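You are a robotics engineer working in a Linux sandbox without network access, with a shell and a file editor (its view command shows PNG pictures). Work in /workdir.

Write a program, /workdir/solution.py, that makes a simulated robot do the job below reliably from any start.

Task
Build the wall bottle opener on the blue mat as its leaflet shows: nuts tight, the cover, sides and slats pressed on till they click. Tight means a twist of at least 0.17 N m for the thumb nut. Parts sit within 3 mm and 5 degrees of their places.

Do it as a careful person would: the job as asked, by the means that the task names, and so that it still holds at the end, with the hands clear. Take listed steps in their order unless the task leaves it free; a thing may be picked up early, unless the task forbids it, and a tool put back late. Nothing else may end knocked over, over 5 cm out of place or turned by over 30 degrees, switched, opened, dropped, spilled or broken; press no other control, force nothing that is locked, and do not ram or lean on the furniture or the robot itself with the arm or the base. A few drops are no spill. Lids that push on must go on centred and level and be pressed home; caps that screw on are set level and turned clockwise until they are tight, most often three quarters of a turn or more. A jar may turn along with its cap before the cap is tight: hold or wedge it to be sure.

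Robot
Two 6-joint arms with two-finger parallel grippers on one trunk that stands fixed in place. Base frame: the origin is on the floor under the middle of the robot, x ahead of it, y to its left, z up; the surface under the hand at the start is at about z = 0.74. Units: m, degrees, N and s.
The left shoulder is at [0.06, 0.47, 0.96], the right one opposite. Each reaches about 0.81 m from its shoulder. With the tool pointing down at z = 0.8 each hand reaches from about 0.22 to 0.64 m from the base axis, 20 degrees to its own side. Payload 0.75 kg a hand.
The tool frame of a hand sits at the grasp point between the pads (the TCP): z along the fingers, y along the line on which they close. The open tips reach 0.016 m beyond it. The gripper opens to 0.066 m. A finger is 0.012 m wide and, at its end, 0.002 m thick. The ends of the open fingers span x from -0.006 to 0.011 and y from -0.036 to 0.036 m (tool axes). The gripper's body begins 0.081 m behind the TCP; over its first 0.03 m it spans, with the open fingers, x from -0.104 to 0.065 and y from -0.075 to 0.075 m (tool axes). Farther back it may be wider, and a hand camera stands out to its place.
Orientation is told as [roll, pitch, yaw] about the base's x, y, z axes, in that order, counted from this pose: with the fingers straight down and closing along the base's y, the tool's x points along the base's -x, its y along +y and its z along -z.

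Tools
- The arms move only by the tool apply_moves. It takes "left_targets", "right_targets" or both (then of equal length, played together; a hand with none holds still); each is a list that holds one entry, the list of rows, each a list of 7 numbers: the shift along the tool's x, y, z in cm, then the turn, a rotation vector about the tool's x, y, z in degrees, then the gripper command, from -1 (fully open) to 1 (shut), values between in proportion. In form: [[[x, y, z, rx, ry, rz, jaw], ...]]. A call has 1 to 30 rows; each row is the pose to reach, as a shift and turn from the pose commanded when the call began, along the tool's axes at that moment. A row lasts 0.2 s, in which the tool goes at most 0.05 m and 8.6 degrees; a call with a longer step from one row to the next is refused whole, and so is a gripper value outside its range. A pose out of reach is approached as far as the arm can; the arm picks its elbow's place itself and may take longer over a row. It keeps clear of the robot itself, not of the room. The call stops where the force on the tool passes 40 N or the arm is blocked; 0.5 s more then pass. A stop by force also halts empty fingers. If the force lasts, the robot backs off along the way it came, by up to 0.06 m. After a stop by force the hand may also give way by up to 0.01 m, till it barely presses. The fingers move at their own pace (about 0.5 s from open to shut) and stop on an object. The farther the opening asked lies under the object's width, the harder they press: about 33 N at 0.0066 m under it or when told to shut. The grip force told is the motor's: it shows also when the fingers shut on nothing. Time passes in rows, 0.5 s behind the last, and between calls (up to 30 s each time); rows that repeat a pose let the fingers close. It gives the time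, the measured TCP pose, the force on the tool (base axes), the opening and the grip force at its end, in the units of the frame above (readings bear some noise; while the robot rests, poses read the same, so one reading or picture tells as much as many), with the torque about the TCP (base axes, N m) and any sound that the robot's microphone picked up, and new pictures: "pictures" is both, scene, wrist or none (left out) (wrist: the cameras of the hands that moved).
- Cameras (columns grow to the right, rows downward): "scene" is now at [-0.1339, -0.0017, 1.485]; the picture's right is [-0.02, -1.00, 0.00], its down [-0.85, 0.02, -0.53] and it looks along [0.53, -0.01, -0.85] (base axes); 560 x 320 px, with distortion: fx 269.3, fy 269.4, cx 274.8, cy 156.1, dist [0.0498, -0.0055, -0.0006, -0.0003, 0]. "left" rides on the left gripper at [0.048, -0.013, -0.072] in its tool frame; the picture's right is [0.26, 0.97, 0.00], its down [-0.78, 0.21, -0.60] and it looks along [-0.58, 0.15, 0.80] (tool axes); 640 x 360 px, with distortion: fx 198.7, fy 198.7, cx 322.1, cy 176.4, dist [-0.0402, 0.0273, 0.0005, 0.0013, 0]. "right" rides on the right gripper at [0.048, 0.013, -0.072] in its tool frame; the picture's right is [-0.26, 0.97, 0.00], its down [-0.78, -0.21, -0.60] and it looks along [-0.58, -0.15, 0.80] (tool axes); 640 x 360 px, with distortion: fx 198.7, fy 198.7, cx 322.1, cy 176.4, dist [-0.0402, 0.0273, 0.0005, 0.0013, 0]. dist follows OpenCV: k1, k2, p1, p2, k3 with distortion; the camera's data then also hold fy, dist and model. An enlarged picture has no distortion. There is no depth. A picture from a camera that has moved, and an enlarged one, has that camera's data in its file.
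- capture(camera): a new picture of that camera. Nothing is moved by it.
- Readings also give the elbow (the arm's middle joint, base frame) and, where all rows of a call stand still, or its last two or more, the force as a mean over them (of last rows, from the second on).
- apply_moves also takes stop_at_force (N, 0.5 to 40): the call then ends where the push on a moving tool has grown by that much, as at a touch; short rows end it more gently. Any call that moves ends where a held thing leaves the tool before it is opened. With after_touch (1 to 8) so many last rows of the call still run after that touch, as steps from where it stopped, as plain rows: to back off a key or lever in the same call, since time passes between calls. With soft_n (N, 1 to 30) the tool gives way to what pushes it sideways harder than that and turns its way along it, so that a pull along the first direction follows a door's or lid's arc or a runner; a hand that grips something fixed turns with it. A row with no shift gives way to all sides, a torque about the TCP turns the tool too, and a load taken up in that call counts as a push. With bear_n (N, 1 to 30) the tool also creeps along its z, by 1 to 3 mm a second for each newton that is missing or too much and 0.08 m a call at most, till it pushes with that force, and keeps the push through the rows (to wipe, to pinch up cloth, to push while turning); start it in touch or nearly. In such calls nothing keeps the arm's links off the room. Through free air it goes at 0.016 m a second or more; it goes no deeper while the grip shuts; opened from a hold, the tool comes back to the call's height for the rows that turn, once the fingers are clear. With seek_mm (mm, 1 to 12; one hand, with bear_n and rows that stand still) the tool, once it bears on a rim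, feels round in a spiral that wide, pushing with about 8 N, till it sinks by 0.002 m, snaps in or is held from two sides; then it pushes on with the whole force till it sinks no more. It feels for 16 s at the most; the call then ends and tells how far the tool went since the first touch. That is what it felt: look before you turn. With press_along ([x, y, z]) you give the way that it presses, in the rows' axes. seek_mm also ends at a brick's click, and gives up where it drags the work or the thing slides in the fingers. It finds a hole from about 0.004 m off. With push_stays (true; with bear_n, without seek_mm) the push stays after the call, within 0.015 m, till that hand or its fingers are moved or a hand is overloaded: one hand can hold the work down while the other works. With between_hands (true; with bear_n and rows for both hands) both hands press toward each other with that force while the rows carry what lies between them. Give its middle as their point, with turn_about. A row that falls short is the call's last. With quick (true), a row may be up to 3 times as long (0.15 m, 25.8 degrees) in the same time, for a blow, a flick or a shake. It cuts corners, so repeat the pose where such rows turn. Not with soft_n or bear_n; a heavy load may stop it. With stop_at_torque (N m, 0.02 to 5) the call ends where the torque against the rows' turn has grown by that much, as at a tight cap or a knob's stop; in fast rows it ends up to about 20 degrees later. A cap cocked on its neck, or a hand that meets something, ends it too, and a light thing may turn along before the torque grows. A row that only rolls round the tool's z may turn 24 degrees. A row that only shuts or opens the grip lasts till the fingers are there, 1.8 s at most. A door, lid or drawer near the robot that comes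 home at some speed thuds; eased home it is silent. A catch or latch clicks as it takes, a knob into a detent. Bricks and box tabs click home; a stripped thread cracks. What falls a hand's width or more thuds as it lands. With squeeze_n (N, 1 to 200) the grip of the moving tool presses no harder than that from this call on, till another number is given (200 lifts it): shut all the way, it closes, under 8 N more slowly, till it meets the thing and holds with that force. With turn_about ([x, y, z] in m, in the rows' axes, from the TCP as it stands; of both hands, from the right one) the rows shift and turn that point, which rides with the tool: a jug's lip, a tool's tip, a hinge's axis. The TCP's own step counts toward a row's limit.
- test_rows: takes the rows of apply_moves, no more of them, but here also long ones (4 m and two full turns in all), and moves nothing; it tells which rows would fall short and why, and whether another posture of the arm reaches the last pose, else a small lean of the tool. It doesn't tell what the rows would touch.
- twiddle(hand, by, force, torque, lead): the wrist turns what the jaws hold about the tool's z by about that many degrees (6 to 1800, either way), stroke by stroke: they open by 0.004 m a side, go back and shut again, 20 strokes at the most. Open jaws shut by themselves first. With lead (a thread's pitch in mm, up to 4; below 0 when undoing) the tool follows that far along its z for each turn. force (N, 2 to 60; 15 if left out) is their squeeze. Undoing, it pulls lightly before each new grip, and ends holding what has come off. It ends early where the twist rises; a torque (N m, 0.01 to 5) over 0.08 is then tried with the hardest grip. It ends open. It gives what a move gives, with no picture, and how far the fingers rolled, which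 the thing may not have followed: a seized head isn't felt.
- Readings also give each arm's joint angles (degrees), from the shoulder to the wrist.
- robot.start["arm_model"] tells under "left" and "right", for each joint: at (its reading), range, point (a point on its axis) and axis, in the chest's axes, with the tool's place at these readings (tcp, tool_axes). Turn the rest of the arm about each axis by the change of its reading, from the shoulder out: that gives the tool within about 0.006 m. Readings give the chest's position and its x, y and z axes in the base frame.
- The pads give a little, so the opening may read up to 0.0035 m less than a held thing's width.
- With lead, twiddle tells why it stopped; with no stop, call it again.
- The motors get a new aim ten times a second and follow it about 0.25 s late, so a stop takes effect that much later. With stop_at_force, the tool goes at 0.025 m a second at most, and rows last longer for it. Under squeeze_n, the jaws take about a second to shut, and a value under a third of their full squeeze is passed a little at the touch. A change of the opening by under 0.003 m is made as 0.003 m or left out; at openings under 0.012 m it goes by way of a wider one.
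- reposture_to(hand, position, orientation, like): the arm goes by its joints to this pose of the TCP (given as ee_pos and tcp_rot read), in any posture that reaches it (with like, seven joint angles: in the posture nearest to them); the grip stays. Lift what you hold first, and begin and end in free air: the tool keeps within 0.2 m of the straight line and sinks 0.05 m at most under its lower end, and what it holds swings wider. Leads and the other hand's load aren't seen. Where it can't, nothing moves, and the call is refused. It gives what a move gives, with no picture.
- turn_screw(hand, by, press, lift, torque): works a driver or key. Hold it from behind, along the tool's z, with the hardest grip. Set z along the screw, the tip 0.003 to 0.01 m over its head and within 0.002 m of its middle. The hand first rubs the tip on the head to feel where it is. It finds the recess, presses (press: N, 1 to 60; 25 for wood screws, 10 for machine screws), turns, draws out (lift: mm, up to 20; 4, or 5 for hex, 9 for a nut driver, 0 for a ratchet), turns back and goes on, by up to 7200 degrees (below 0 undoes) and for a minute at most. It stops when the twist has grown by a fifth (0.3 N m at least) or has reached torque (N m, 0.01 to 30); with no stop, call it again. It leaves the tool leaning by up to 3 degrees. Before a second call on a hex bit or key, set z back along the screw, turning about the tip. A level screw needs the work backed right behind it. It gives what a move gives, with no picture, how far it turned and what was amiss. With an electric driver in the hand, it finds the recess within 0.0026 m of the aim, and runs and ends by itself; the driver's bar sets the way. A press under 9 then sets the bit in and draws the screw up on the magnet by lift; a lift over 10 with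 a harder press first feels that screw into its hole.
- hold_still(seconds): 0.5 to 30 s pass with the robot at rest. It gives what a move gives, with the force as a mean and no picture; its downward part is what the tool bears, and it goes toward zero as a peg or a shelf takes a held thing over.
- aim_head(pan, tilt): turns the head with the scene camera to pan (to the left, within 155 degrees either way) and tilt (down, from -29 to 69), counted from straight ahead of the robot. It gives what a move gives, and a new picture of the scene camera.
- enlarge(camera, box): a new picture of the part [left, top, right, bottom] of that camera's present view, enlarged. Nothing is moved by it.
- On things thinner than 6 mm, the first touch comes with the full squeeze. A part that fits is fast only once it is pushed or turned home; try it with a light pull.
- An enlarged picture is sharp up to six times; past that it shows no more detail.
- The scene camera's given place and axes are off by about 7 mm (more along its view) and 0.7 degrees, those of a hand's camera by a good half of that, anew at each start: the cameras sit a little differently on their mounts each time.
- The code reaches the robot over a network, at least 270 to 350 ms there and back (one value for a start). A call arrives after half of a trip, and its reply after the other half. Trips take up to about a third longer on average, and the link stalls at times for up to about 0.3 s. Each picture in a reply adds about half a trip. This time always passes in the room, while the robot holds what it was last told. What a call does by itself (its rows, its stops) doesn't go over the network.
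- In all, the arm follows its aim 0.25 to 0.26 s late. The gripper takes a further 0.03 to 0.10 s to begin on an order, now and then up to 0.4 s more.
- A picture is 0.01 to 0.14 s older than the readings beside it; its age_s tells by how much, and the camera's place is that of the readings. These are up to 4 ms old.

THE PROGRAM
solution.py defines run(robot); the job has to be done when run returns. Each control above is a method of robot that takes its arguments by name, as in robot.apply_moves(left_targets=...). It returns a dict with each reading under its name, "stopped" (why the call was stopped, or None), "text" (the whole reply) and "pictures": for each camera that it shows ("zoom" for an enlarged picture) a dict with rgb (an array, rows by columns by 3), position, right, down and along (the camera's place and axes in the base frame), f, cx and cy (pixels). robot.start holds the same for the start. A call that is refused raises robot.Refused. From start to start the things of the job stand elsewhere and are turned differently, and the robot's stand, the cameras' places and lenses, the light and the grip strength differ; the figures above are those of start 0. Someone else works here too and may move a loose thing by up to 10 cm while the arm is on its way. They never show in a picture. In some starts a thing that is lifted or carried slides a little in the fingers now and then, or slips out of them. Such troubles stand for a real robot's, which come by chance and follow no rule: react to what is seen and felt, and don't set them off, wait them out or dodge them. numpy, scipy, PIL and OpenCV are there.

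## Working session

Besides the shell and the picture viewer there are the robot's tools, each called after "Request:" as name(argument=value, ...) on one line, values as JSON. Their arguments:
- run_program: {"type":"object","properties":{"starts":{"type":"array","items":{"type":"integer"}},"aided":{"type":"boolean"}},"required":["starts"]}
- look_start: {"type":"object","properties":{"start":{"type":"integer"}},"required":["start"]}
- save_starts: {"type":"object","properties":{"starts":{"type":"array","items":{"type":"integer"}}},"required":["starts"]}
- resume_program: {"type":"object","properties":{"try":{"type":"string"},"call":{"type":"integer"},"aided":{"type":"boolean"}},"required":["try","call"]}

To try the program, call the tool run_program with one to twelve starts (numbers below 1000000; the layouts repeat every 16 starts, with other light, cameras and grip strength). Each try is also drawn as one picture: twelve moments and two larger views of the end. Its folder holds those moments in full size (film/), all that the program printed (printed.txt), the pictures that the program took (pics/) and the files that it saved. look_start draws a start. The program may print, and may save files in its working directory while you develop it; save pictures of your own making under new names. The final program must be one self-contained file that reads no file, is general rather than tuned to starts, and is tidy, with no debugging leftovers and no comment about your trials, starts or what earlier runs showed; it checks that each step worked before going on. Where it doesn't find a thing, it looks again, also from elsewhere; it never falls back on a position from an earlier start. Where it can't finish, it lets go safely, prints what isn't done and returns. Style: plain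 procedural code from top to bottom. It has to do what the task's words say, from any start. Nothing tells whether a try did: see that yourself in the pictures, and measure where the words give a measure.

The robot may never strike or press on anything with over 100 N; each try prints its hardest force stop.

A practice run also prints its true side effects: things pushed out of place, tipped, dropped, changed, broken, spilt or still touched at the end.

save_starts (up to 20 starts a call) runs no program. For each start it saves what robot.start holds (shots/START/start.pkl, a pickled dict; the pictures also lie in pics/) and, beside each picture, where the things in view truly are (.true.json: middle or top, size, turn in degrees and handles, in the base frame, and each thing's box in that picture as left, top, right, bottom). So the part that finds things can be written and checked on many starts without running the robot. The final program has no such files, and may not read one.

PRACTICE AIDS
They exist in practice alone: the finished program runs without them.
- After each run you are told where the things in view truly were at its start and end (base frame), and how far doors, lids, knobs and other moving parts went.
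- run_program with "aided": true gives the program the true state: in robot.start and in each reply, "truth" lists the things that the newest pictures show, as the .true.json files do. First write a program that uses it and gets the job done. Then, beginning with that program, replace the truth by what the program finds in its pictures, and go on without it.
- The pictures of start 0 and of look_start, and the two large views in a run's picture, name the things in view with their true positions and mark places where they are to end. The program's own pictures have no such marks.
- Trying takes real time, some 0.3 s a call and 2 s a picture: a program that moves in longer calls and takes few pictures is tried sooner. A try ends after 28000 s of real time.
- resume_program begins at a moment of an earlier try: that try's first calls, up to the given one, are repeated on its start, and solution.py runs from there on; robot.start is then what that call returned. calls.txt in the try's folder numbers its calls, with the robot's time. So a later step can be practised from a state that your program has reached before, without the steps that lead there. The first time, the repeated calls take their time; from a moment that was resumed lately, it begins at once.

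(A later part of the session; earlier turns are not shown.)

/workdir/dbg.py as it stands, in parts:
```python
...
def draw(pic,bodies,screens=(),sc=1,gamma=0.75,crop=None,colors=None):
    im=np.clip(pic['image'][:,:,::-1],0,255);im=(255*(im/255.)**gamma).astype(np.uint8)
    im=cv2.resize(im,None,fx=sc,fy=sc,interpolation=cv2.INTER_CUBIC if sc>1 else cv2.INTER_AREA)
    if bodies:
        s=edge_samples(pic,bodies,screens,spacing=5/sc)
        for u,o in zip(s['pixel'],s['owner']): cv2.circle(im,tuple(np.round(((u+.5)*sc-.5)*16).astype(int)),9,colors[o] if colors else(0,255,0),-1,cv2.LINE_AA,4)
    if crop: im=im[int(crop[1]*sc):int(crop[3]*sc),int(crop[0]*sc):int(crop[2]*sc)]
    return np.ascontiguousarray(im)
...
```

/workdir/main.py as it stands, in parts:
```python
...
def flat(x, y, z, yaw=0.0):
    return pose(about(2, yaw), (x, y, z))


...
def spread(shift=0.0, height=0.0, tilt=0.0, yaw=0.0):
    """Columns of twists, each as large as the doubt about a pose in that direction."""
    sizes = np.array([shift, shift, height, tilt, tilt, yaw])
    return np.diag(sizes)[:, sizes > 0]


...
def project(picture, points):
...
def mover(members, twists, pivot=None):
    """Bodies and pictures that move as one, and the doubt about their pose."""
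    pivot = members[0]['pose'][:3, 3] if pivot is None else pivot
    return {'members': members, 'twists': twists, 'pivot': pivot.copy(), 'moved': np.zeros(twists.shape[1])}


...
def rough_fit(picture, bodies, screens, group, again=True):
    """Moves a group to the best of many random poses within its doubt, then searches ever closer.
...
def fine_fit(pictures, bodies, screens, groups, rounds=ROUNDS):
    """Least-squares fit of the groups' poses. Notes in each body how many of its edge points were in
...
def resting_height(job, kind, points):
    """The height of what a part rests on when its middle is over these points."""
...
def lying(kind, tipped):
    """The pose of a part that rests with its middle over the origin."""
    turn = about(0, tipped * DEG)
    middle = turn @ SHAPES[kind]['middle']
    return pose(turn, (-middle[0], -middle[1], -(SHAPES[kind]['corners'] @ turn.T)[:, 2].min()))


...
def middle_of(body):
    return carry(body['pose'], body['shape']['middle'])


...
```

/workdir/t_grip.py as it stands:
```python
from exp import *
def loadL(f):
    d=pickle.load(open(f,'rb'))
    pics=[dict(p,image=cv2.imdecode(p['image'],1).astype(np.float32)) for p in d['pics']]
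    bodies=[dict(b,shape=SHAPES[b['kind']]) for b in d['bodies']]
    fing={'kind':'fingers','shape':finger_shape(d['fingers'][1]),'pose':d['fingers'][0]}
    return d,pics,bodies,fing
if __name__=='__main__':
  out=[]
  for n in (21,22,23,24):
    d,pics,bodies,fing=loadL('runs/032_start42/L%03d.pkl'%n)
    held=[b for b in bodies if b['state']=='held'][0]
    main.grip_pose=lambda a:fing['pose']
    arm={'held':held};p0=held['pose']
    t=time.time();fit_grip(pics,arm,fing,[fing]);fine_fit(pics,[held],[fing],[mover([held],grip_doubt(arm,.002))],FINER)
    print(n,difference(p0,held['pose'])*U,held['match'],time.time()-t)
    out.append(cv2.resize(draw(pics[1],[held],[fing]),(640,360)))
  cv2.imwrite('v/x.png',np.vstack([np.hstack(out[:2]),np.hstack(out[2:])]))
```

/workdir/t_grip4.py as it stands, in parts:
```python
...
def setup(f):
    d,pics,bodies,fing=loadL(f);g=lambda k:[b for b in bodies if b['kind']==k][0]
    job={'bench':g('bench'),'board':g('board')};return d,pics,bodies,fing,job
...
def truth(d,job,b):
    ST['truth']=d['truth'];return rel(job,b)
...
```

```bash
cd /workdir && cat src/d_arms.py; cat t_grip4.py exp.py build.py
```

```text
# ---------------------------------------------------------------- the arms

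DOWN = np.diag([-1.0, 1.0, -1.0])
FLANGE = about(1, np.pi / 2)
SHOULDERS = {'left': np.array([0.06, 0.47, 0.96]), 'right': np.array([0.06, -0.47, 0.96])}
UPPER_ARM, FOREARM, HAND = np.array([0.05955, 0, 0.3]), 0.3, 0.19974
FULL_OPENING = 0.066
TIP = np.array([0, 0, 0.013])
JOINT_RANGE = np.array([(-170, -40, 24, -168, 10, -170), (170, 68, 160, 168, 120, 170)]) * DEG
# How far each joint's command leads its reading when it turns backward and forward.
PLAY = np.array([(-0.3, -2.0, -1.1, -0.15, -0.25, -0.3), (0.33, -0.55, -0.15, 0.25, 0.15, 0.3)]) * DEG
STIFFNESS = np.array([100, 230, 265, 67, 70, 20])
# An arm's errors: joint offsets, sag, the shoulder's place, and a lasting and a passing twist of the tool.
ERROR_SIZES = np.r_[np.array([1.5, 1.5, 1.5, 2.5, 2, 1.5, 0.4, 0.4, 0.6]) * DEG, 0.018, 0.013, 0.004,
                    [0.005] * 3, [0.6 * DEG] * 3, [0.0012] * 3, [0.25 * DEG] * 3]


def arm_at(hand, joints):
    """The tool's pose and the elbow's place at these joint angles."""
    waist, shoulder, elbow, roll, pitch, twist = np.moveaxis(joints, -1, 0)
    fore = about(2, waist) @ about(1, shoulder + elbow - np.pi / 2)
    last = fore @ about(0, roll) @ about(1, pitch) @ about(0, twist)
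    middle = SHOULDERS[hand] + about(2, waist) @ about(1, shoulder) @ UPPER_ARM
    return pose(last @ FLANGE, middle + FOREARM * fore[..., 0] + HAND * last[..., 0]), middle


def joints_at(hand, tool):
    x, y, z = np.moveaxis(tool[..., :3, 3] - HAND * tool[..., :3, 2] - SHOULDERS[hand], -1, 0)
    upper, span = size(UPPER_ARM), np.sqrt(x * x + y * y + z * z)
    waist, slope = np.arctan2(y, x), np.arctan2(np.hypot(x, y), z)
    rise, drop = [np.arccos(np.clip((a * a + span ** 2 - b * b) / (2 * a * span), -1, 1)) for a, b in ((upper, FOREARM), (FOREARM, upper))]
    shoulder = slope - rise - np.arctan2(UPPER_ARM[0], UPPER_ARM[2])
    wrist = about(1, np.pi / 2 - slope - drop) @ about(2, -waist) @ tool[..., :3, :3] @ FLANGE.T
    return np.stack([waist, shoulder, slope + drop - shoulder, np.arctan2(wrist[..., 1, 0], -wrist[..., 2, 0]),
                     np.arccos(np.clip(wrist[..., 0, 0], -1, 1)), np.arctan2(wrist[..., 0, 1], wrist[..., 0, 2])], -1)


def joint_errors(joints, error):
    _, shoulder, elbow, roll, pitch, _ = np.moveaxis(joints, -1, 0)
    fore = shoulder + elbow
    levers = np.stack([np.sin(shoulder) + np.sin(fore) - 1.5, np.sin(fore) - 0.9, np.sin(fore + pitch * np.cos(roll)) / 2], -1)
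    return error[:6] + (2 * levers * error[6:9]) @ np.eye(6)[[1, 2, 4]]


def tool_error(error):
    return twisted(np.eye(4), error[12:18] + error[18:])


def true_tool(arm, joints, error):
    """Where the tool that carries the camera truly is at these readings."""
    return pose(place=error[9:12]) @ arm_at(arm['hand'], joints + joint_errors(joints, error))[0] @ tool_error(error)


def grip_pose(arm):
    return true_tool(arm, arm['joints'], arm['error']) @ arm['fingers']


def joints_for(arm, grip):
    """The readings at which the fingers truly have this pose."""
    error = arm['error']
    true = joints_at(arm['hand'], pose(place=-error[9:12]) @ grip @ invert(tool_error(error) @ arm['fingers']))
    joints = true
    for _ in range(3):
        joints = true - joint_errors(joints, error)
    return joints


def joint_margin(joints):
    return np.minimum(joints - JOINT_RANGE[0], JOINT_RANGE[1] - joints).min(-1)


def read_pose(reply, hand):
    turn = Rotation.from_euler('xyz', reply[hand + '_tcp_rot'], degrees=True).as_matrix()
    return pose(turn @ DOWN, reply[hand + '_ee_pos'])


def make_arm(robot, hand):
    tool, camera = read_pose(robot.start, hand), picture_of(robot.start['pictures'][hand])
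    return {'robot': robot, 'hand': hand, 'aim': tool, 'joints': joints_at(hand, tool), 'seen at': joints_at(hand, tool),
            'angles': robot.start[hand + '_joint angles'], 'opening': FULL_OPENING, 'gap': FULL_OPENING, 'play': PLAY.copy(),
            'error': np.zeros(24), 'doubt': np.diag(ERROR_SIZES ** 2), 'camera': camera, 'mount': invert(tool) @ camera['pose'],
            'fingers': np.eye(4), 'held': None, 'clicked': False, 'adrift': False}


def note(arm, reply):
    hand = arm['hand']
    arm.update(joints=joints_at(hand, read_pose(reply, hand)), gap=reply[hand + '_finger_gap'], angles=reply[hand + '_joint angles'])
    arm['clicked'] |= 'snap' in str(reply.get('heard'))
    if reply['stopped'] or any('out of reach' in key for key in reply):
        arm['aim'] = arm_at(hand, arm['joints'] + PLAY.mean(0))[0]
        arm.update(target=arm['joints'], adrift=True)
    return reply


def send(arm, aims, **options):
    """Runs the rows that lead through these commanded poses."""
    jaw = float(np.clip(1 - 2 * arm['opening'] / FULL_OPENING, -1, 1))
    steps = invert(arm['aim']) @ np.array(aims)
    turns = Rotation.from_matrix(steps[:, :3, :3]).as_rotvec(degrees=True)
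    rows = np.column_stack([steps[:, :3, 3] * 100, turns, np.full(len(steps), jaw)]).tolist()
    reply = arm['robot'].apply_moves(**{arm['hand'] + '_targets': [rows]}, **options)
    arm['aim'] = aims[-1]
    return note(arm, reply)


def between(start, end, step, turn=6 * DEG):
    """Poses along the straight way from start to end, without the start."""
    twist = difference(start, end)
    count = int(max(size(twist[:3]) / step, size(twist[3:]) / turn)) + 1
    return [twisted(start, twist * (k + 1) / count) for k in range(count)]


def follow(arm, path, free=True, **options):
    """Moves through a list of joint readings, with each joint's command leading by its play.

    In free air the play is measured anew on the way. Returns the last reply.
    """
    if free and arm['adrift']:
        regain_aim(arm)
    before = arm['joints'] if free else arm['target']
    travel = np.diff([before, *path], axis=0)
    share = np.clip(0.5 + travel * len(path) / (0.2 * DEG), 0, 1)
    aims, last = [], arm['aim']
    for goal in arm_at(arm['hand'], np.array(path) + arm['play'][0] + share * np.diff(arm['play'], axis=0))[0]:
        aims += between(last, goal, 0.045, (20 if options.get('quick') else 8.4) * DEG)
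        last = goal
    arm['target'] = path[-1]
    count = 10 if options.get('quick') else 21
    for first in range(0, len(aims), count):
        reply = send(arm, aims[first:first + count], **options)
        if reply['stopped']:
            return reply
    if free:
        lead = joints_at(arm['hand'], arm['aim']) - arm['joints']
        turned = np.abs(arm['joints'] - before) > 0.2 * DEG
        excess = lead - arm['play'][0] - share[-1] * (arm['play'][1] - arm['play'][0])
        arm['play'] = np.clip(arm['play'] + 0.25 * turned * excess, PLAY - 0.6 * DEG, PLAY + 0.6 * DEG)
    return reply


def move(arm, goal, step=0.005):
    """Takes the fingers straight to this pose."""
    return follow(arm, joints_for(arm, np.array(between(grip_pose(arm), goal, step))))


def bear(arm, goal, force, rows=4, pull=(0, 0)):
    """Leads the fingers to this pose while they push down on what they touch, and pull it along the table."""
    joints = joints_for(arm, goal)
    tips = placed(arm_at(arm['hand'], joints + 1e-5 * np.eye(7, 6))[0], TIP[None])[:, 0]
    target = joints + (tips[:6] - tips[6]) / 1e-5 @ (*pull, -force) / STIFFNESS
    return follow(arm, np.linspace(arm['target'], target, rows + 1)[1:], free=False)


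def set_opening(arm, opening, **options):
    arm['opening'] = opening
    return send(arm, [arm['aim']] * 2, **options)


def reposture(arm, joints):
    """Goes to these readings by the robot's own way, after which its commanded pose is known."""
    aim = arm_at(arm['hand'], joints + arm['play'].mean(0))[0]
    angles = Rotation.from_matrix(aim[:3, :3] @ DOWN).as_euler('xyz', degrees=True)
    reply = arm['robot'].reposture_to(hand=arm['hand'], position=aim[:3, 3].tolist(), orientation=angles.tolist(),
                                      like=list(arm['angles']))
    arm.update(aim=aim, target=joints, adrift=False)
    return note(arm, reply)


def regain_aim(arm):
    """Sets the commanded pose, which a stop leaves unknown, to where the arm stands. If refused, it stays unknown."""
    with contextlib.suppress(arm['robot'].Refused):
        reposture(arm, arm['joints'])


def age_errors(arm):
    """Forgets the passing part of the arm's error as far as it has moved since its last picture."""
    kept = 0.97 * np.exp(-size((arm['joints'] - arm['seen at']) * (1, 1, 1, 0.4, 0.4, 0.3)) / (25 * DEG))
    scale = np.r_[np.ones(18), np.full(6, kept)]
    arm['error'] = arm['error'] * scale
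    arm['doubt'] = arm['doubt'] * np.outer(scale, scale) + np.diag((1 - scale ** 2) * ERROR_SIZES ** 2)
    arm['seen at'] = arm['joints']


def tool_mover(arm, members, extra):
    """What rides on the tool, with the doubt that the arm's errors leave, and an extra share of their first doubt."""
    tool = true_tool(arm, arm['joints'], arm['error'])
    slopes = np.column_stack([difference(tool, true_tool(arm, arm['joints'], arm['error'] + 1e-5 * unit)) for unit in np.eye(24)]) / 1e-5
    prior = arm['doubt'] + np.diag((extra * ERROR_SIZES) ** 2)
    return dict(mover(members, np.linalg.cholesky(slopes @ prior @ slopes.T), tool[:3, 3]), slopes=slopes, prior=prior)


def learn_errors(arm, group):
    """Takes over what a fit has shown about the tool's pose."""
    gain = group['prior'] @ group['slopes'].T @ np.linalg.inv(group['twists']).T
    arm['error'] = arm['error'] + gain @ group['moved']
    arm['doubt'] = group['prior'] - gain @ (np.eye(6) - group['doubt']) @ gain.T


from t_grip import *
import glob
def setup(f):
    d,pics,bodies,fing=loadL(f);g=lambda k:[b for b in bodies if b['kind']==k][0]
    job={'bench':g('bench'),'board':g('board')};return d,pics,bodies,fing,job
def tilt(b):return np.degrees(np.arccos(np.clip(b['pose'][2,2],-1,1)))
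def truth(d,job,b):
    ST['truth']=d['truth'];return rel(job,b)
def held(f):
    d,pics,bodies,fing,job=setup(f);h=[b for b in bodies if b['state']=='held'][0];main.grip_pose=lambda a:fing['pose'];arm={'held':h}
    t=time.time();fit_grip(pics,arm,fing,[fing]);fine_fit(pics,[h],[fing],[mover([h],grip_doubt(arm,.002))],FINER)
    print(f[5:],h['kind'],'%.2f'%h['match'],truth(d,job,h),'%.1fs'%(time.time()-t),flush=True)
def fallen(f,quiet=False):
    d,pics,bodies,fing,job=setup(f)
    if not d['target']:return
    h=bodies[d['target'][0]]
    if h['kind'] not in ROUND or h['state']!='loose':return
    sc=[fing]+[b for b in bodies if b is not h];t=time.time();t0=tilt(h);fit_fallen(job,pics,h,sc);fine_fit(pics,[h],sc,[mover([h],spread(.002,.001,DEG,DEG))],FINER)
    if not quiet or abs(tilt(h)-t0)>10:print(f[5:],h['kind'],'%.2f'%h['match'],truth(d,job,h),'%.1fs'%(time.time()-t),flush=True)
    return 1
if __name__=='__main__':
  L=lambda r,n:'runs/%s/L%03d.pkl'%(r,n)
  if sys.argv[1]=='0':
    for n in (102,103,105,107,112,113):held(L('038_start60',n))
    for n in (20,22,25,27):held(L('038_start52',n))
    held(L('038_start62',18));held(L('038_start76',66));held(L('038_start76',73))
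    for n in (22,23,39,40,41):fallen(L('038_start62',n))
    for n in (62,63):fallen(L('038_start76',n))
  else:
    print(sum(fallen(f,True) or 0 for f in sorted(glob.glob('runs/038_start[45]*/L*.pkl'))),'checked')
"""development harness: logs, truth comparison, overlays, checkpoints"""
import sys,os; sys.path.insert(0,'/workdir')
import main
from main import *
from dbg import draw
from col import NAMES
import pickle,time,json,functools
cv2.setNumThreads(1)
np.set_printoptions(precision=1,suppress=True,linewidth=200)
ST={'truth':None,'n':0,'calls':0,'depth':0,'keep':0}
U=np.r_[[1e3]*3,[57.3]*3]
def tbodies(tr): return [{'kind':NAMES[t['name']],'c':np.array(t['centre']),'yaw':t['yaw'],'tilt':t['tilt']} for t in tr if t['name'] in NAMES]
def log(*a):
    with np.printoptions(precision=2):print(' '*ST['depth']+'#%d'%ST['calls'],*a,file=ST['f'],flush=True)
class Wrap:
    def __init__(s,r): s.r=r;s.start=r.start;s.Refused=r.Refused;s.log=open('replies.txt','w');ST['f']=open('log.txt','w')
    def __getattr__(s,n):
        f=getattr(s.r,n)
        def g(**k):
            r=f(**k);ST['calls']+=1
            if 'clock' in r:ST['last']=r
            if r.get('truth'):ST['truth']=r['truth']
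            if r.get('heard') or r.get('stopped') or any('reach' in x for x in r):log('!!',r.get('heard'),r.get('stopped'),[x for x in r if 'reach' in x])
            s.log.write('#%d %s %s\n%s\n'%(ST['calls'],n,{a:b for a,b in k.items() if 'targets' not in a},r['text'].split('truth')[0][:1500]));s.log.flush()
            return r
        return g
def rel(job,body):
    T=tbodies(ST['truth'] or []);b=[t for t in T if t['kind']=='board'];c=[t for t in T if t['kind']==body['kind']]
    if not b or not c:return ''
    Bt=flat(*b[0]['c'][:2],TABLE+.002,b[0]['yaw']*DEG);Be=job['board']['pose']
    e=carry(invert(Be),middle_of(body));t=min(c,key=lambda t:size(carry(invert(Bt),t['c'])-e));tt=carry(invert(Bt),t['c'])
    return 'true %s err %s tilt %.0f/%.0f'%(np.round(tt*1e3),(e-tt)*1e3,np.degrees(np.arccos(min(1,body['pose'][2,2]))),t['tilt'])
_look=main.look
def look(job,arm,target=None,close=True):
    r=_look(job,arm,target,close);pics,bodies,fitted,members,match,cam,n,good=job.pop('debug');ST['n']+=1
    F=[b for b in fitted if 'image' in b];S=[b for b in fitted if b.get('kind') in('fingers','surroundings')];B=[b for b in fitted if 'shape' in b and b['kind'] not in('fingers','surroundings')]
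    cv2.imwrite('L%03d.jpg'%ST['n'],np.hstack([cv2.resize(draw(p,B,S),(640,360)) for p in F]))
    b=arm['held'] or target
    if ST['keep']:pickle.dump(dict(pics=[dict({k:p[k] for k in('pose','focal','centre','lens')},image=cv2.imencode('.png',p['image'].round().astype(np.uint8))[1]) for p in F],bodies=[{k:x.get(k) for k in('kind','pose','state')} for x in B],fingers=(S[0]['pose'],arm['gap']+.002*(arm['held'] is not None)),truth=ST['truth'],target=[i for i,x in enumerate(B) if b and x['kind']==b['kind'] and size(x['pose'][:3,3]-b['pose'][:3,3])<.002][:1]),open('L%03d.pkl'%ST['n'],'wb'))
    o='' if b is None else '%s %.2f/%d %s'%(b['kind'],b['match'],b['seen'],rel(job,b))
    if arm['held'] is not None and 'place' in b:
        d=difference(np.eye(4),held_offset(job,arm))*U
        if size(d[:3])<60:o+=' at %s'%np.round(d,1)
    log('L%d'%ST['n'],'ok' if r is not None else 'BAD','x%d m%.2f brd %.2f/%d cam %.1f/%.1f'%(n,match,job['board']['match'],job['board']['seen'],*[size(x) for x in((cam['twists']@cam['moved'])*U).reshape(2,3)]),o)
    return r
main.look=look
def traced(name):
    f=getattr(main,name)
    def g(*a,**k):
        log(name,*[x for x in a if isinstance(x,str)]);ST['depth']+=1;r=f(*a,**k);ST['depth']-=1
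        if r is False:log(name,'FALSE')
        return r
    setattr(main,name,g)
for n in'take_hold put_down slide_board catch_thread lower_onto hook_into push_down screw_tight survey press_on free_hand centre_board'.split():
    if hasattr(main,n):traced(n)
_bear=main.bear
def bear(arm,goal,force,*a,**k):
    r=_bear(arm,goal,force,*a,**k);job=ST['job'];p=arm['held']
    d=difference(np.eye(4),held_offset(job,arm)) if p is not None and 'place' in p else difference(goal,grip_pose(arm))
    log('  bear',force,np.round(d*U,1),r[arm['hand']+'_wrist_force']);return r
main.bear=bear
_follow=main.follow
def follow(arm,path,free=True,**k):
    q=arm['joints'];pl=arm['play'].copy();r=_follow(arm,path,free,**k)
    if free and not r['stopped']:
        with open('moves.pkl','ab') as f:pickle.dump(dict(n=ST['calls'],hand=arm['hand'],q0=q,path=np.array(path),q=arm['joints'],aim=joints_at(arm['hand'],arm['aim']),play=pl,held=arm['held'] and arm['held']['kind'],F=r[arm['hand']+'_wrist_force']),f)
    return r
main.follow=follow
def save(job,name):
    j={k:v for k,v in job.items() if k not in('robot','debug','log')};j['arms']=[dict(a,robot=None) for a in job['arms']];pickle.dump(j,open(name,'wb'))
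def load(robot,name):
    j=pickle.load(open(name,'rb'));j['robot']=robot;j['log']=log;j.setdefault('blocked rests',[]);ST['job']=j
    for a in j['arms']:a['robot']=robot
    for b in things(j)+j['parts']:
        if b['kind'] in SHAPES:b['shape']=SHAPES[b['kind']]
    j['surroundings']['shape']=SURROUNDINGS
    return j
def new_job(robot):
    ST['job']=dict(make_job(robot),log=log);return ST['job']
def steps(job,which,base=0):
    for i in which:
        save(job,'s%d_%d.pkl'%(i,base+ST['calls']));t=time.time();ok=main.do_step(job,*steps_for(job)[i]);ok and i in(7,10) and main.centre_board(job);print(i,STEPS[i][0],ok,'%.0fs'%(time.time()-t),end='; ',flush=True)
        if not ok:return False
    save(job,'s11_%d.pkl'%(base+ST['calls']));return True
def whole(robot,keep=0):
    job=new_job(Wrap(robot));ST['keep']=keep
    if not get_ready(job):print('NO BENCH');return
    log('MISSING',missing(job))
    steps(job,range(11))
    for a in job['arms']:go_home(job,a)
    import resource;print('cpu %.0f rss %d'%(time.process_time(),resource.getrusage(0).ru_maxrss>>10))
import glob,sys
text=''.join(open(f).read() for f in sorted(glob.glob('/workdir/src/[a-z]_*.py'))).rstrip()+'\n'
open('/workdir/main.py','w').write(text)
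clean=''.join(l for l in text.splitlines(True) if "job['log']" not in l and "job['debug']" not in l)
open('/workdir/final.py','w').write(clean)
```

```bash
cd /workdir && export PYTHONPATH=.:$PYTHONPATH OMP_NUM_THREADS=1 && cat > t_fall.py <<'E'
from t_grip4 import *
def allh(f):
    d,pics,bodies,fing,job=setup(f)
    if not d['target']:return
    part=bodies[d['target'][0]]
    if part['kind'] not in ROUND or part['state']!='loose':return
    screens=[fing]+[b for b in bodies if b is not part]
    middle = middle_of(part)
    spot = (*middle[:2], resting_height(job, part['kind'], middle[None])[0])
    out={}
    for name,frames in [('now',[part['pose']])]+[(t,[flat(*spot, yaw * DEG) @ lying(part['kind'], t) for yaw in (range(0, 360, 20) if t == 90 else [0])]) for t in (0,*TIPPED[part['kind']])]:
        best=(0,0,0)
        for fr in frames:
            trial=dict(part,pose=fr);g=mover([trial],spread(0.005, 0.002, 2 * DEG, 8 * DEG),middle)
            rough_fit(pics[0],[trial],screens,g,False);fine_fit(pics[:1],[trial],screens,[g]);fine_fit(pics,[trial],screens,[g],FINER)
            best=max(best,(round(trial['match'],2),trial['seen'],round((trial['pose'][2,3]-fr[2,3])*1e3,1)))
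        out[name]=best
    print(f[9:],part['kind'],' '.join('%s:%.2f/%d/%.1f'%(k,*v) for k,v in out.items()),truth(d,job,part)[-12:],flush=True)
fs=sorted(glob.glob('runs/038_start[4567]*/L*.pkl'))
for f in fs[int(sys.argv[1])::2]:allh(f)
E
(python3 t_fall.py 0 > o0.txt &  python3 t_fall.py 1 > o1.txt; wait); sort -k2,2 o0.txt o1.txt | cut -c1-150
```

```text
start48/L051.pkl cover now:0.66/382/-0.1 0:0.67/386/-0.3 90:0.49/440/1.1 180:0.67/359/-1.1 .4] tilt 0/0
start49/L049.pkl cover now:0.66/431/0.0 0:0.66/431/-0.4 90:0.39/432/2.4 180:0.81/292/-1.5 .6] tilt 0/0
start49/L051.pkl cover now:0.60/441/0.1 0:0.63/452/0.0 90:0.37/242/0.7 180:0.77/289/-1.3 .2] tilt 0/0
start49/L052.pkl cover now:0.69/404/-0.0 0:0.68/408/-0.3 90:0.50/239/4.2 180:0.82/292/-1.3 .3] tilt 0/0
start51/L049.pkl cover now:0.64/386/-0.1 0:0.65/390/-0.3 90:0.43/425/5.0 180:0.71/330/-1.1 .6] tilt 0/0
start52/L069.pkl cover now:0.62/412/-0.0 0:0.62/409/-0.4 90:0.40/456/2.9 180:0.69/340/-1.3 .7] tilt 0/0
start55/L052.pkl cover now:0.67/399/-0.1 0:0.67/397/-0.7 90:0.41/268/2.6 180:0.70/341/-1.5 .6] tilt 0/0
start55/L054.pkl cover now:0.68/403/-0.0 0:0.68/404/-0.2 90:0.46/429/2.9 180:0.67/351/-1.0 .2] tilt 0/0
start55/L055.pkl cover now:0.68/386/-0.0 0:0.67/386/-0.4 90:0.52/423/4.7 180:0.74/330/-1.2 .4] tilt 0/0
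start56/L057.pkl cover now:0.64/414/0.0 0:0.64/415/-0.0 90:0.44/245/3.9 180:0.70/327/-1.0 .7] tilt 0/0
start56/L059.pkl cover now:0.67/410/0.0 0:0.67/413/0.1 90:0.48/246/4.5 180:0.62/362/-0.8 .2] tilt 0/0
start56/L060.pkl cover now:0.67/407/-0.0 0:0.67/406/-0.1 90:0.43/414/1.1 180:0.83/297/-1.0 .2] tilt 0/0
start59/L051.pkl cover now:0.69/414/-0.0 0:0.69/413/-0.3 90:0.42/217/3.2 180:0.83/285/-1.4 .1] tilt 0/0
start59/L053.pkl cover now:0.68/417/0.0 0:0.68/417/-0.0 90:0.43/242/1.6 180:0.69/330/-1.1 .5] tilt 0/0
start59/L054.pkl cover now:0.69/424/-0.0 0:0.69/421/-0.3 90:0.37/254/0.4 180:0.84/294/-1.4 .7] tilt 0/0
start60/L069.pkl cover now:0.73/437/-0.0 0:0.73/438/-0.0 90:0.42/215/-0.6 180:0.83/282/-1.4 .2] tilt 1/0
start61/L049.pkl cover now:0.67/380/-0.0 0:0.67/380/-0.5 90:0.45/433/3.1 180:0.70/347/-1.2 .5] tilt 0/0
start63/L053.pkl cover now:0.62/413/-0.2 0:0.67/406/-0.4 90:0.46/230/3.8 180:0.74/330/-1.4 .3] tilt 4/0
start76/L071.pkl cover now:0.68/447/0.1 0:0.68/447/0.1 90:0.43/210/2.5 180:0.77/289/-1.2 .5] tilt 0/0
start48/L017.pkl nut now:0.82/255/0.1 0:0.82/255/0.4 90:0.53/226/3.1 180:0.44/198/1.2 .2] tilt 0/0
start48/L032.pkl nut now:0.77/243/-0.1 0:0.77/243/0.2 90:0.49/198/1.5 180:0.41/177/0.4 .1] tilt 0/0
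start49/L017.pkl nut now:0.74/253/-0.0 0:0.74/252/0.2 90:0.50/258/1.2 180:0.42/183/1.2 .1] tilt 0/0
start49/L031.pkl nut now:0.75/254/0.1 0:0.75/254/0.8 90:0.50/210/-0.9 180:0.43/200/1.7 .6] tilt 0/0
start51/L017.pkl nut now:0.73/254/-0.0 0:0.73/254/-0.0 90:0.47/196/0.5 180:0.38/203/0.5 .4] tilt 0/0
start51/L030.pkl nut now:0.74/267/0.0 0:0.74/267/0.7 90:0.49/254/3.6 180:0.40/192/1.0 .2] tilt 0/0
start52/L019.pkl nut now:0.78/256/0.0 0:0.78/256/0.5 90:0.46/268/1.4 180:0.42/179/0.7 .8] tilt 0/0
start52/L024.pkl nut now:0.77/259/0.0 0:0.77/260/0.1 90:0.51/201/-2.2 180:0.39/194/3.1 .2] tilt 0/0
start52/L029.pkl nut now:0.66/248/0.1 0:0.67/248/0.4 90:0.47/197/1.4 180:0.43/180/1.4 .1] tilt 1/0
start52/L043.pkl nut now:0.68/198/0.1 0:0.68/197/-0.3 90:0.41/174/0.5 180:0.47/280/6.7 .5] tilt 0/0
start52/L045.pkl nut now:0.63/195/0.6 0:0.62/196/1.8 90:0.40/174/0.8 180:0.30/194/2.3 . ] tilt 0/0
start52/L046.pkl nut now:0.67/249/0.7 0:0.66/252/2.9 90:0.49/167/-0.7 180:0.43/131/-0.5 .6] tilt 0/0
start55/L017.pkl nut now:0.78/247/0.1 0:0.78/247/0.1 90:0.50/187/0.7 180:0.44/182/0.4 .3] tilt 0/0
start55/L018.pkl nut now:0.72/245/0.5 0:0.72/245/0.8 90:0.47/199/1.5 180:0.38/205/2.3 .1] tilt 0/0
start55/L030.pkl nut now:0.71/246/0.3 0:0.71/246/1.0 90:0.49/191/0.4 180:0.45/184/1.0 . ] tilt 0/0
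start56/L017.pkl nut now:0.74/252/-0.0 0:0.75/252/-0.2 90:0.47/241/3.5 180:0.41/183/-0.3 .2] tilt 0/0
start56/L030.pkl nut now:0.72/235/0.5 0:0.72/235/0.5 90:0.61/110/-4.7 180:0.46/262/6.4 .9] tilt 0/0
start59/L017.pkl nut now:0.74/260/0.0 0:0.74/260/0.1 90:0.45/177/0.0 180:0.38/186/0.3 .2] tilt 0/0
start59/L030.pkl nut now:0.78/251/0.0 0:0.78/251/-0.1 90:0.45/203/1.4 180:0.45/148/-2.1 .4] tilt 0/0
start60/L022.pkl nut now:0.78/255/0.0 0:0.78/251/0.1 90:0.46/218/1.9 180:0.39/187/-1.9 .4] tilt 0/0
start60/L024.pkl nut now:0.78/258/0.0 0:0.77/259/0.1 90:0.53/172/-0.0 180:0.41/160/1.6 .5] tilt 0/0
start60/L025.pkl nut now:0.69/247/-0.3 0:0.68/249/-0.4 90:0.50/127/-3.9 180:0.43/181/-0.3 .3] tilt 0/0
start60/L046.pkl nut now:0.83/255/0.0 0:0.83/255/0.3 90:0.51/238/3.7 180:0.45/182/-1.2 .6] tilt 0/0
start61/L017.pkl nut now:0.77/245/-0.1 0:0.77/247/0.1 90:0.43/229/-0.7 180:0.39/182/0.2 .1] tilt 0/0
start61/L030.pkl nut now:0.76/255/0.1 0:0.76/255/0.9 90:0.50/169/0.3 180:0.34/173/0.3 .4] tilt 0/0
start62/L017.pkl nut now:0.74/198/-0.0 0:0.74/199/0.2 90:0.42/173/1.2 180:0.40/234/4.8 .2] tilt 0/0
start62/L022.pkl nut now:0.40/130/-1.8 0:0.43/242/0.2 90:0.76/285/2.2 180:0.40/201/2.9  ] tilt 2/90
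start62/L023.pkl nut now:0.37/230/0.1 0:0.36/214/2.0 90:0.77/190/3.3 180:0.31/203/1.5 7] tilt 2/90
start62/L025.pkl nut now:0.73/255/0.0 0:0.73/256/0.7 90:0.56/237/3.7 180:0.41/194/0.9 . ] tilt 0/0
start62/L039.pkl nut now:0.39/176/-1.0 0:0.40/236/-0.8 90:0.76/242/1.6 180:0.37/137/-0.8 9] tilt 2/90
start62/L040.pkl nut now:0.43/220/1.2 0:0.42/218/0.1 90:0.76/254/1.5 180:0.43/191/2.0 9] tilt 2/90
start63/L017.pkl nut now:0.76/244/-0.0 0:0.77/244/0.2 90:0.49/204/2.6 180:0.34/192/-0.4 .1] tilt 0/0
start63/L018.pkl nut now:0.76/250/-0.0 0:0.76/250/0.1 90:0.49/187/0.1 180:0.38/187/0.8 .1] tilt 0/0
start63/L031.pkl nut now:0.74/237/0.2 0:0.75/235/0.2 90:0.45/183/0.9 180:0.39/197/1.5 .7] tilt 0/0
start76/L022.pkl nut now:0.73/260/-0.0 0:0.73/260/0.1 90:0.47/209/1.6 180:0.41/184/0.5 .1] tilt 0/0
start76/L024.pkl nut now:0.80/259/0.1 0:0.80/263/0.4 90:0.50/146/-1.3 180:0.37/197/0.9 .5] tilt 0/0
start76/L025.pkl nut now:0.68/244/-0.5 0:0.68/246/-0.6 90:0.43/147/-3.4 180:0.52/93/-2.3 .1] tilt 0/0
start76/L046.pkl nut now:0.77/261/0.0 0:0.77/259/0.3 90:0.52/180/1.2 180:0.41/167/2.4 .3] tilt 0/0
start48/L046.pkl slug now:0.84/245/0.1 0:0.83/245/0.2 90:0.59/118/-0.8 .4] tilt 0/0
start49/L044.pkl slug now:0.83/237/0.0 0:0.83/237/-0.2 90:0.58/144/-0.2 .7] tilt 0/0
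start51/L044.pkl slug now:0.80/230/0.2 0:0.80/230/-0.1 90:0.54/151/0.2 .7] tilt 0/0
start52/L064.pkl slug now:0.25/195/2.6 0:0.24/194/2.1 90:0.46/132/3.6 .6] tilt 0/0
start55/L044.pkl slug now:0.79/252/0.2 0:0.79/252/0.2 90:0.56/151/-1.1 .5] tilt 0/0
start55/L046.pkl slug now:0.77/257/0.0 0:0.76/258/0.1 90:0.55/149/-1.5 . ] tilt 0/0
start55/L047.pkl slug now:0.79/229/-0.0 0:0.80/224/-0.0 90:0.52/95/-0.4 .1] tilt 0/0
start56/L052.pkl slug now:0.82/223/0.1 0:0.82/227/0.0 90:0.55/162/0.7 .7] tilt 0/0
start59/L043.pkl slug now:0.76/237/0.3 0:0.76/237/0.2 90:0.49/97/-1.9 . ] tilt 0/0
start59/L045.pkl slug now:0.76/238/-0.1 0:0.74/235/-0.2 90:0.49/148/-0.4 .9] tilt 0/0
start59/L046.pkl slug now:0.83/254/-0.0 0:0.83/252/-0.2 90:0.56/146/-0.4 .9] tilt 0/0
start60/L064.pkl slug now:0.87/230/0.3 0:0.88/229/0.7 90:0.70/90/-1.6 . ] tilt 0/0
start61/L044.pkl slug now:0.30/166/1.4 0:0.30/169/1.5 90:0.50/130/3.9 .4] tilt 0/0
start63/L047.pkl slug now:0.87/189/-1.4 0:0.84/150/1.3 90:0.63/117/0.4 .7] tilt 0/4
start76/L064.pkl slug now:0.78/235/-0.1 0:0.64/241/2.2 90:0.47/118/0.8 ] tilt 12/12
```

```bash
cd /workdir && export PYTHONPATH=.:$PYTHONPATH OMP_NUM_THREADS=1 && cat t_grip.py | head -30; cat dbg.py; cat src/b_vision.py
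```

```text
from exp import *
def loadL(f):
    d=pickle.load(open(f,'rb'))
    pics=[dict(p,image=cv2.imdecode(p['image'],1).astype(np.float32)) for p in d['pics']]
    bodies=[dict(b,shape=SHAPES[b['kind']]) for b in d['bodies']]
    fing={'kind':'fingers','shape':finger_shape(d['fingers'][1]),'pose':d['fingers'][0]}
    return d,pics,bodies,fing
if __name__=='__main__':
  out=[]
  for n in (21,22,23,24):
    d,pics,bodies,fing=loadL('runs/032_start42/L%03d.pkl'%n)
    held=[b for b in bodies if b['state']=='held'][0]
    main.grip_pose=lambda a:fing['pose']
    arm={'held':held};p0=held['pose']
    t=time.time();fit_grip(pics,arm,fing,[fing]);fine_fit(pics,[held],[fing],[mover([held],grip_doubt(arm,.002))],FINER)
    print(n,difference(p0,held['pose'])*U,held['match'],time.time()-t)
    out.append(cv2.resize(draw(pics[1],[held],[fing]),(640,360)))
  cv2.imwrite('v/x.png',np.vstack([np.hstack(out[:2]),np.hstack(out[2:])]))
from main import *
import pickle,glob,time
from mont import mont
np.set_printoptions(precision=2,suppress=True,linewidth=200)
cv2.setNumThreads(1)
def draw(pic,bodies,screens=(),sc=1,gamma=0.75,crop=None,colors=None):
    im=np.clip(pic['image'][:,:,::-1],0,255);im=(255*(im/255.)**gamma).astype(np.uint8)
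    im=cv2.resize(im,None,fx=sc,fy=sc,interpolation=cv2.INTER_CUBIC if sc>1 else cv2.INTER_AREA)
    if bodies:
        s=edge_samples(pic,bodies,screens,spacing=5/sc)
        for u,o in zip(s['pixel'],s['owner']): cv2.circle(im,tuple(np.round(((u+.5)*sc-.5)*16).astype(int)),9,colors[o] if colors else(0,255,0),-1,cv2.LINE_AA,4)
    if crop: im=im[int(crop[1]*sc):int(crop[3]*sc),int(crop[0]*sc):int(crop[2]*sc)]
    return np.ascontiguousarray(im)
DOWN=np.diag([-1.,1,-1])
def readT(r,h): return pose(Rotation.from_euler('xyz',r[h+'_tcp_rot'],degrees=True).as_matrix()@DOWN,r[h+'_ee_pos'])
# ---------------------------------------------------------------- fitting shapes to pictures

# Rounds of a fit: how far edges are looked for, and how far off they may lie in each step (pixels).
ROUNDS = ((8, (4, 3, 2.5)), (6, (2.5, 2, 1.5)), (4, (1.2, 1, 1)))
FINER = ROUNDS[1:]
CHANCE = np.random.default_rng(0)


def picture_of(raw):
    axes = Rotation.from_matrix(np.column_stack([raw['right'], raw['down'], raw['along']])).as_matrix()
    return {'pose': pose(axes, raw['position']), 'focal': np.array([raw['f'], raw.get('fy', raw['f'])]),
            'centre': np.array([raw['cx'], raw['cy']]), 'lens': raw.get('dist', [0] * 5),
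            'image': cv2.GaussianBlur(raw['rgb'].astype(np.float32), (0, 0), 0.7)}


def project(picture, points):
    local = carry(invert(picture['pose']), points)
    depth = np.maximum(local[..., 2], 1e-4)
    x, y = np.clip(local[..., 0] / depth, -2.2, 2.2), np.clip(local[..., 1] / depth, -2.2, 2.2)
    k1, k2, p1, p2, k3 = picture['lens']
    r = x * x + y * y
    scale = 1 + r * (k1 + r * (k2 + r * k3))
    bent = np.stack([x * scale + 2 * p1 * x * y + p2 * (r + 2 * x * x),
                     y * scale + p1 * (r + 2 * y * y) + 2 * p2 * x * y], -1)
    return bent * picture['focal'] + picture['centre'], depth


def in_frame(picture, pixels, depth, border=4):
    height, width = picture['image'].shape[:2]
    return (depth > 0.02) & (pixels > border).all(-1) & (pixels < (width - 1 - border, height - 1 - border)).all(-1)


def edge_samples(picture, bodies, screens=(), spacing=5):
    """Evenly spaced edge points of the bodies that the picture should show, past the screens."""
    eye = picture['pose'][:3, 3]
    columns = []
    for number, body in enumerate(bodies):
        points, along, index = outline(body['shape'], carry(invert(body['pose']), eye))
        columns.append((carry(body['pose'], points), along @ body['pose'][:3, :3].T * body['shape']['gap'],
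                        index, np.full(len(index), number)))
    points, along, index, owner = map(np.concatenate, zip(*columns))
    pixels, depth = project(picture, points)
    step = (project(picture, points + 0.05 * along)[0] - pixels) / 0.05
    length = np.linalg.norm(step, axis=1) + 1e-9
    keep = np.nonzero(in_frame(picture, pixels, depth) & (index * 0.618 % 1 < length / spacing - 1e-6))[0]
    for body in [*bodies, *screens]:
        keep = keep[~hidden(points[keep], eye, body)]
    normal = step[keep, ::-1] * (1, -1) / length[keep, None]
    return {'point': points[keep], 'pixel': pixels[keep], 'normal': normal, 'depth': depth[keep],
            'owner': owner[keep], 'index': index[keep]}


def colours_at(picture, pixels):
    return cv2.remap(picture['image'], pixels.astype(np.float32), None, cv2.INTER_LINEAR, borderMode=cv2.BORDER_REPLICATE)


def edges_across(picture, samples, reach):
    """Places and strengths (0 to 1) of the picture's edges along each sample's normal."""
    pixel, normal = samples['pixel'][:, None], samples['normal'][:, None]
    if not len(pixel):
        return np.zeros((2, 0, 2 * reach + 1))
    line = pixel + np.arange(-reach - 2, reach + 3)[:, None] * normal
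    colour = sum(colours_at(picture, line + side * normal[..., ::-1] * (-1, 1)) for side in (-1.3, 0, 1.3)) / 3
    change = np.linalg.norm(colour[:, 2:] - colour[:, :-2], axis=2) / 2
    before, here, after = change[:, :-2], change[:, 1:-1], change[:, 2:]
    peak = (here > before) & (here >= after)
    place = np.arange(-reach, reach + 1) + 0.5 * peak * (before - after) / np.minimum(before - 2 * here + after, -1e-6)
    contrast = (here / (colour[:, 2:-2].mean(2) + 30)) ** 2
    return place, peak * contrast / (contrast + 0.04 ** 2)


def pixel_motion(picture, points, pivot, twists):
    """How the points move in the picture for each of the twists about the pivot."""
    local = carry(invert(picture['pose']), points)
    move = (twists[:3].T + np.cross(twists[3:].T, (points - pivot)[:, None])) @ picture['pose'][:3, :3]
    return (move[..., :2] - move[..., 2:] * (local[:, :2] / local[:, 2:])[:, None]) / local[:, 2:, None] * picture['focal']


def edge_maps(picture, blur):
    """Half-size maps of the edges' strength for twelve directions."""
    if 'edges' not in picture:
        image = picture['image']
        dx, dy = cv2.Sobel(image, -1, 1, 0) / 8, cv2.Sobel(image, -1, 0, 1) / 8
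        xx, xy, yy = (dx * dx).sum(2), (dx * dy).sum(2), (dy * dy).sum(2)
        contrast = (xx + yy) / (image.mean(2) + 30) ** 2
        strength, angle = contrast / (contrast + 0.05 ** 2), np.arctan2(2 * xy, xx - yy)
        picture['edges'] = [cv2.pyrDown(strength * np.exp(6 * (np.cos(angle - k * np.pi / 6) - 1))) for k in range(12)]
    if blur not in picture:
        picture[blur] = np.stack([cv2.GaussianBlur(layer, (0, 0), blur / 2) for layer in picture['edges']]) * (blur + 1) / 2
    return picture[blur]


def edge_support(maps, pixels, normals):
    """The mean of the maps over each row of pixels."""
    layer = np.round(np.arctan2(normals[:, 1], normals[:, 0]) / (np.pi / 12)).astype(int) % 12
    column = np.clip(pixels[..., 0] / 2 + 0.5, 0, maps.shape[2] - 1).astype(int)
    row = np.clip(pixels[..., 1] / 2 + 0.5, 0, maps.shape[1] - 1).astype(int)
    return maps[layer, row, column].mean(-1)


def mover(members, twists, pivot=None):
    """Bodies and pictures that move as one, and the doubt about their pose."""
    pivot = members[0]['pose'][:3, 3] if pivot is None else pivot
    return {'members': members, 'twists': twists, 'pivot': pivot.copy(), 'moved': np.zeros(twists.shape[1])}


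def shift_mover(group, amount):
    twist = group['twists'] @ amount
    for member in group['members']:
        member['pose'] = twisted(member['pose'], twist, group['pivot'])
    group['pivot'] += twist[:3]
    group['moved'] += amount


def sample_motion(picture, bodies, samples, group):
    members = [id(member) for member in group['members']]
    sense = np.array([id(body) in members for body in bodies], float) - (id(picture) in members)
    return pixel_motion(picture, samples['point'], group['pivot'], group['twists']) * sense[samples['owner'], None, None]


def rough_fit(picture, bodies, screens, group, again=True):
    """Moves a group to the best of many random poses within its doubt, then searches ever closer.

    After a long move it searches again from there.
    """
    samples = edge_samples(picture, bodies, screens, spacing=5 if len(bodies) == 1 else 11)
    if len(samples['pixel']) < 12:
        return
    motion = sample_motion(picture, bodies, samples, group)
    count = motion.shape[1]
    doubt = np.median(np.linalg.norm(motion, axis=(1, 2)))
    best, scatter = np.zeros(count), 1.3 * np.eye(count)
    for blur, tries in ((10, 2500), (6, 1500), (3, 600), (2, 300)):
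        if blur > max(doubt, 3):
            continue
        maps, tries = edge_maps(picture, blur), tries * count // 6
        for _ in range(2):
            guesses = best + CHANCE.standard_normal((tries, count)) @ scatter.T
            guesses[0] = best
            pixels = samples['pixel'] + np.tensordot(guesses, motion, (1, 1))
            merit = edge_support(maps, pixels, samples['normal']) - 0.006 * ((guesses + group['moved']) ** 2).sum(1)
            leaders = guesses[np.argsort(-merit)[:max(14, tries // 40)]]
            best = leaders[0]
            scatter = np.linalg.cholesky((leaders - best).T @ (leaders - best) / len(leaders) + 1e-4 * np.eye(count))
    shift_mover(group, best)
    if again and np.median(np.linalg.norm(best @ motion, axis=1)) > 12:
        rough_fit(picture, bodies, screens, group, False)


def fine_fit(pictures, bodies, screens, groups, rounds=ROUNDS):
    """Least-squares fit of the groups' poses. Notes in each body how many of its edge points were in
    view and how well they match, and in each group the doubt that is left."""
    ends = np.cumsum([0] + [len(group['moved']) for group in groups])
    for reach, widths in rounds:
        columns = []
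        for picture in pictures:
            samples = edge_samples(picture, bodies, screens)
            motion = np.hstack([sample_motion(picture, bodies, samples, group) for group in groups])
            noise = np.hypot(1, 0.0003 * picture['focal'][0] / samples['depth'])
            columns.append(((motion * samples['normal'][:, None]).sum(2), noise, samples['owner'],
                            *edges_across(picture, samples, reach)))
        slope, noise, owner, place, strength = map(np.concatenate, zip(*columns))
        moved = np.concatenate([group['moved'] for group in groups])
        step = np.zeros(len(moved))
        for width in widths:
            scale = np.maximum(width, 0.8 * noise)[:, None]
            merit = strength * np.exp(-0.5 * ((place - (slope @ step)[:, None]) / scale) ** 2)
            match = merit.max(1)
            weighted = slope.T * (0.5 * match / noise ** 2)
            doubt = np.linalg.inv(weighted @ slope + np.eye(len(moved)))
            step = doubt @ (weighted @ place[np.arange(len(place)), merit.argmax(1)] - moved)
        for group, first, last in zip(groups, ends, ends[1:]):
            shift_mover(group, step[first:last])
            group['doubt'] = doubt[first:last, first:last]
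    for number, body in enumerate(bodies):
        body['seen'] = int((owner == number).sum())
        body['match'] = match[owner == number].sum() / max(body['seen'], 1)
    return match.sum() / max(len(match), 1), len(match)
```

```bash
cd /workdir && export PYTHONPATH=.:$PYTHONPATH OMP_NUM_THREADS=1 && cat > t_cov.py <<'E'
from t_grip4 import *
out=[]
for f in ('runs/038_start59/L054.pkl','runs/038_start56/L060.pkl','runs/038_start55/L052.pkl'):
    d,pics,bodies,fing,job=setup(f);part=bodies[d['target'][0]];sc=[fing]+[b for b in bodies if b is not part]
    p=pics[1];c=project(p,middle_of(part))[0]
    crop=(c[0]-130,max(0,c[1]-130),c[0]+130,max(0,c[1]-130)+260)
    a=draw(p,[],sc,2,crop=crop);b=draw(p,[part],sc,2,crop=crop)
    out.append(np.vstack([cv2.resize(a,(480,480)),cv2.resize(b,(480,480))]))
cv2.imwrite('v/x.png',np.hstack(out))
E
python3 t_cov.py
```

```text
(no output)
```

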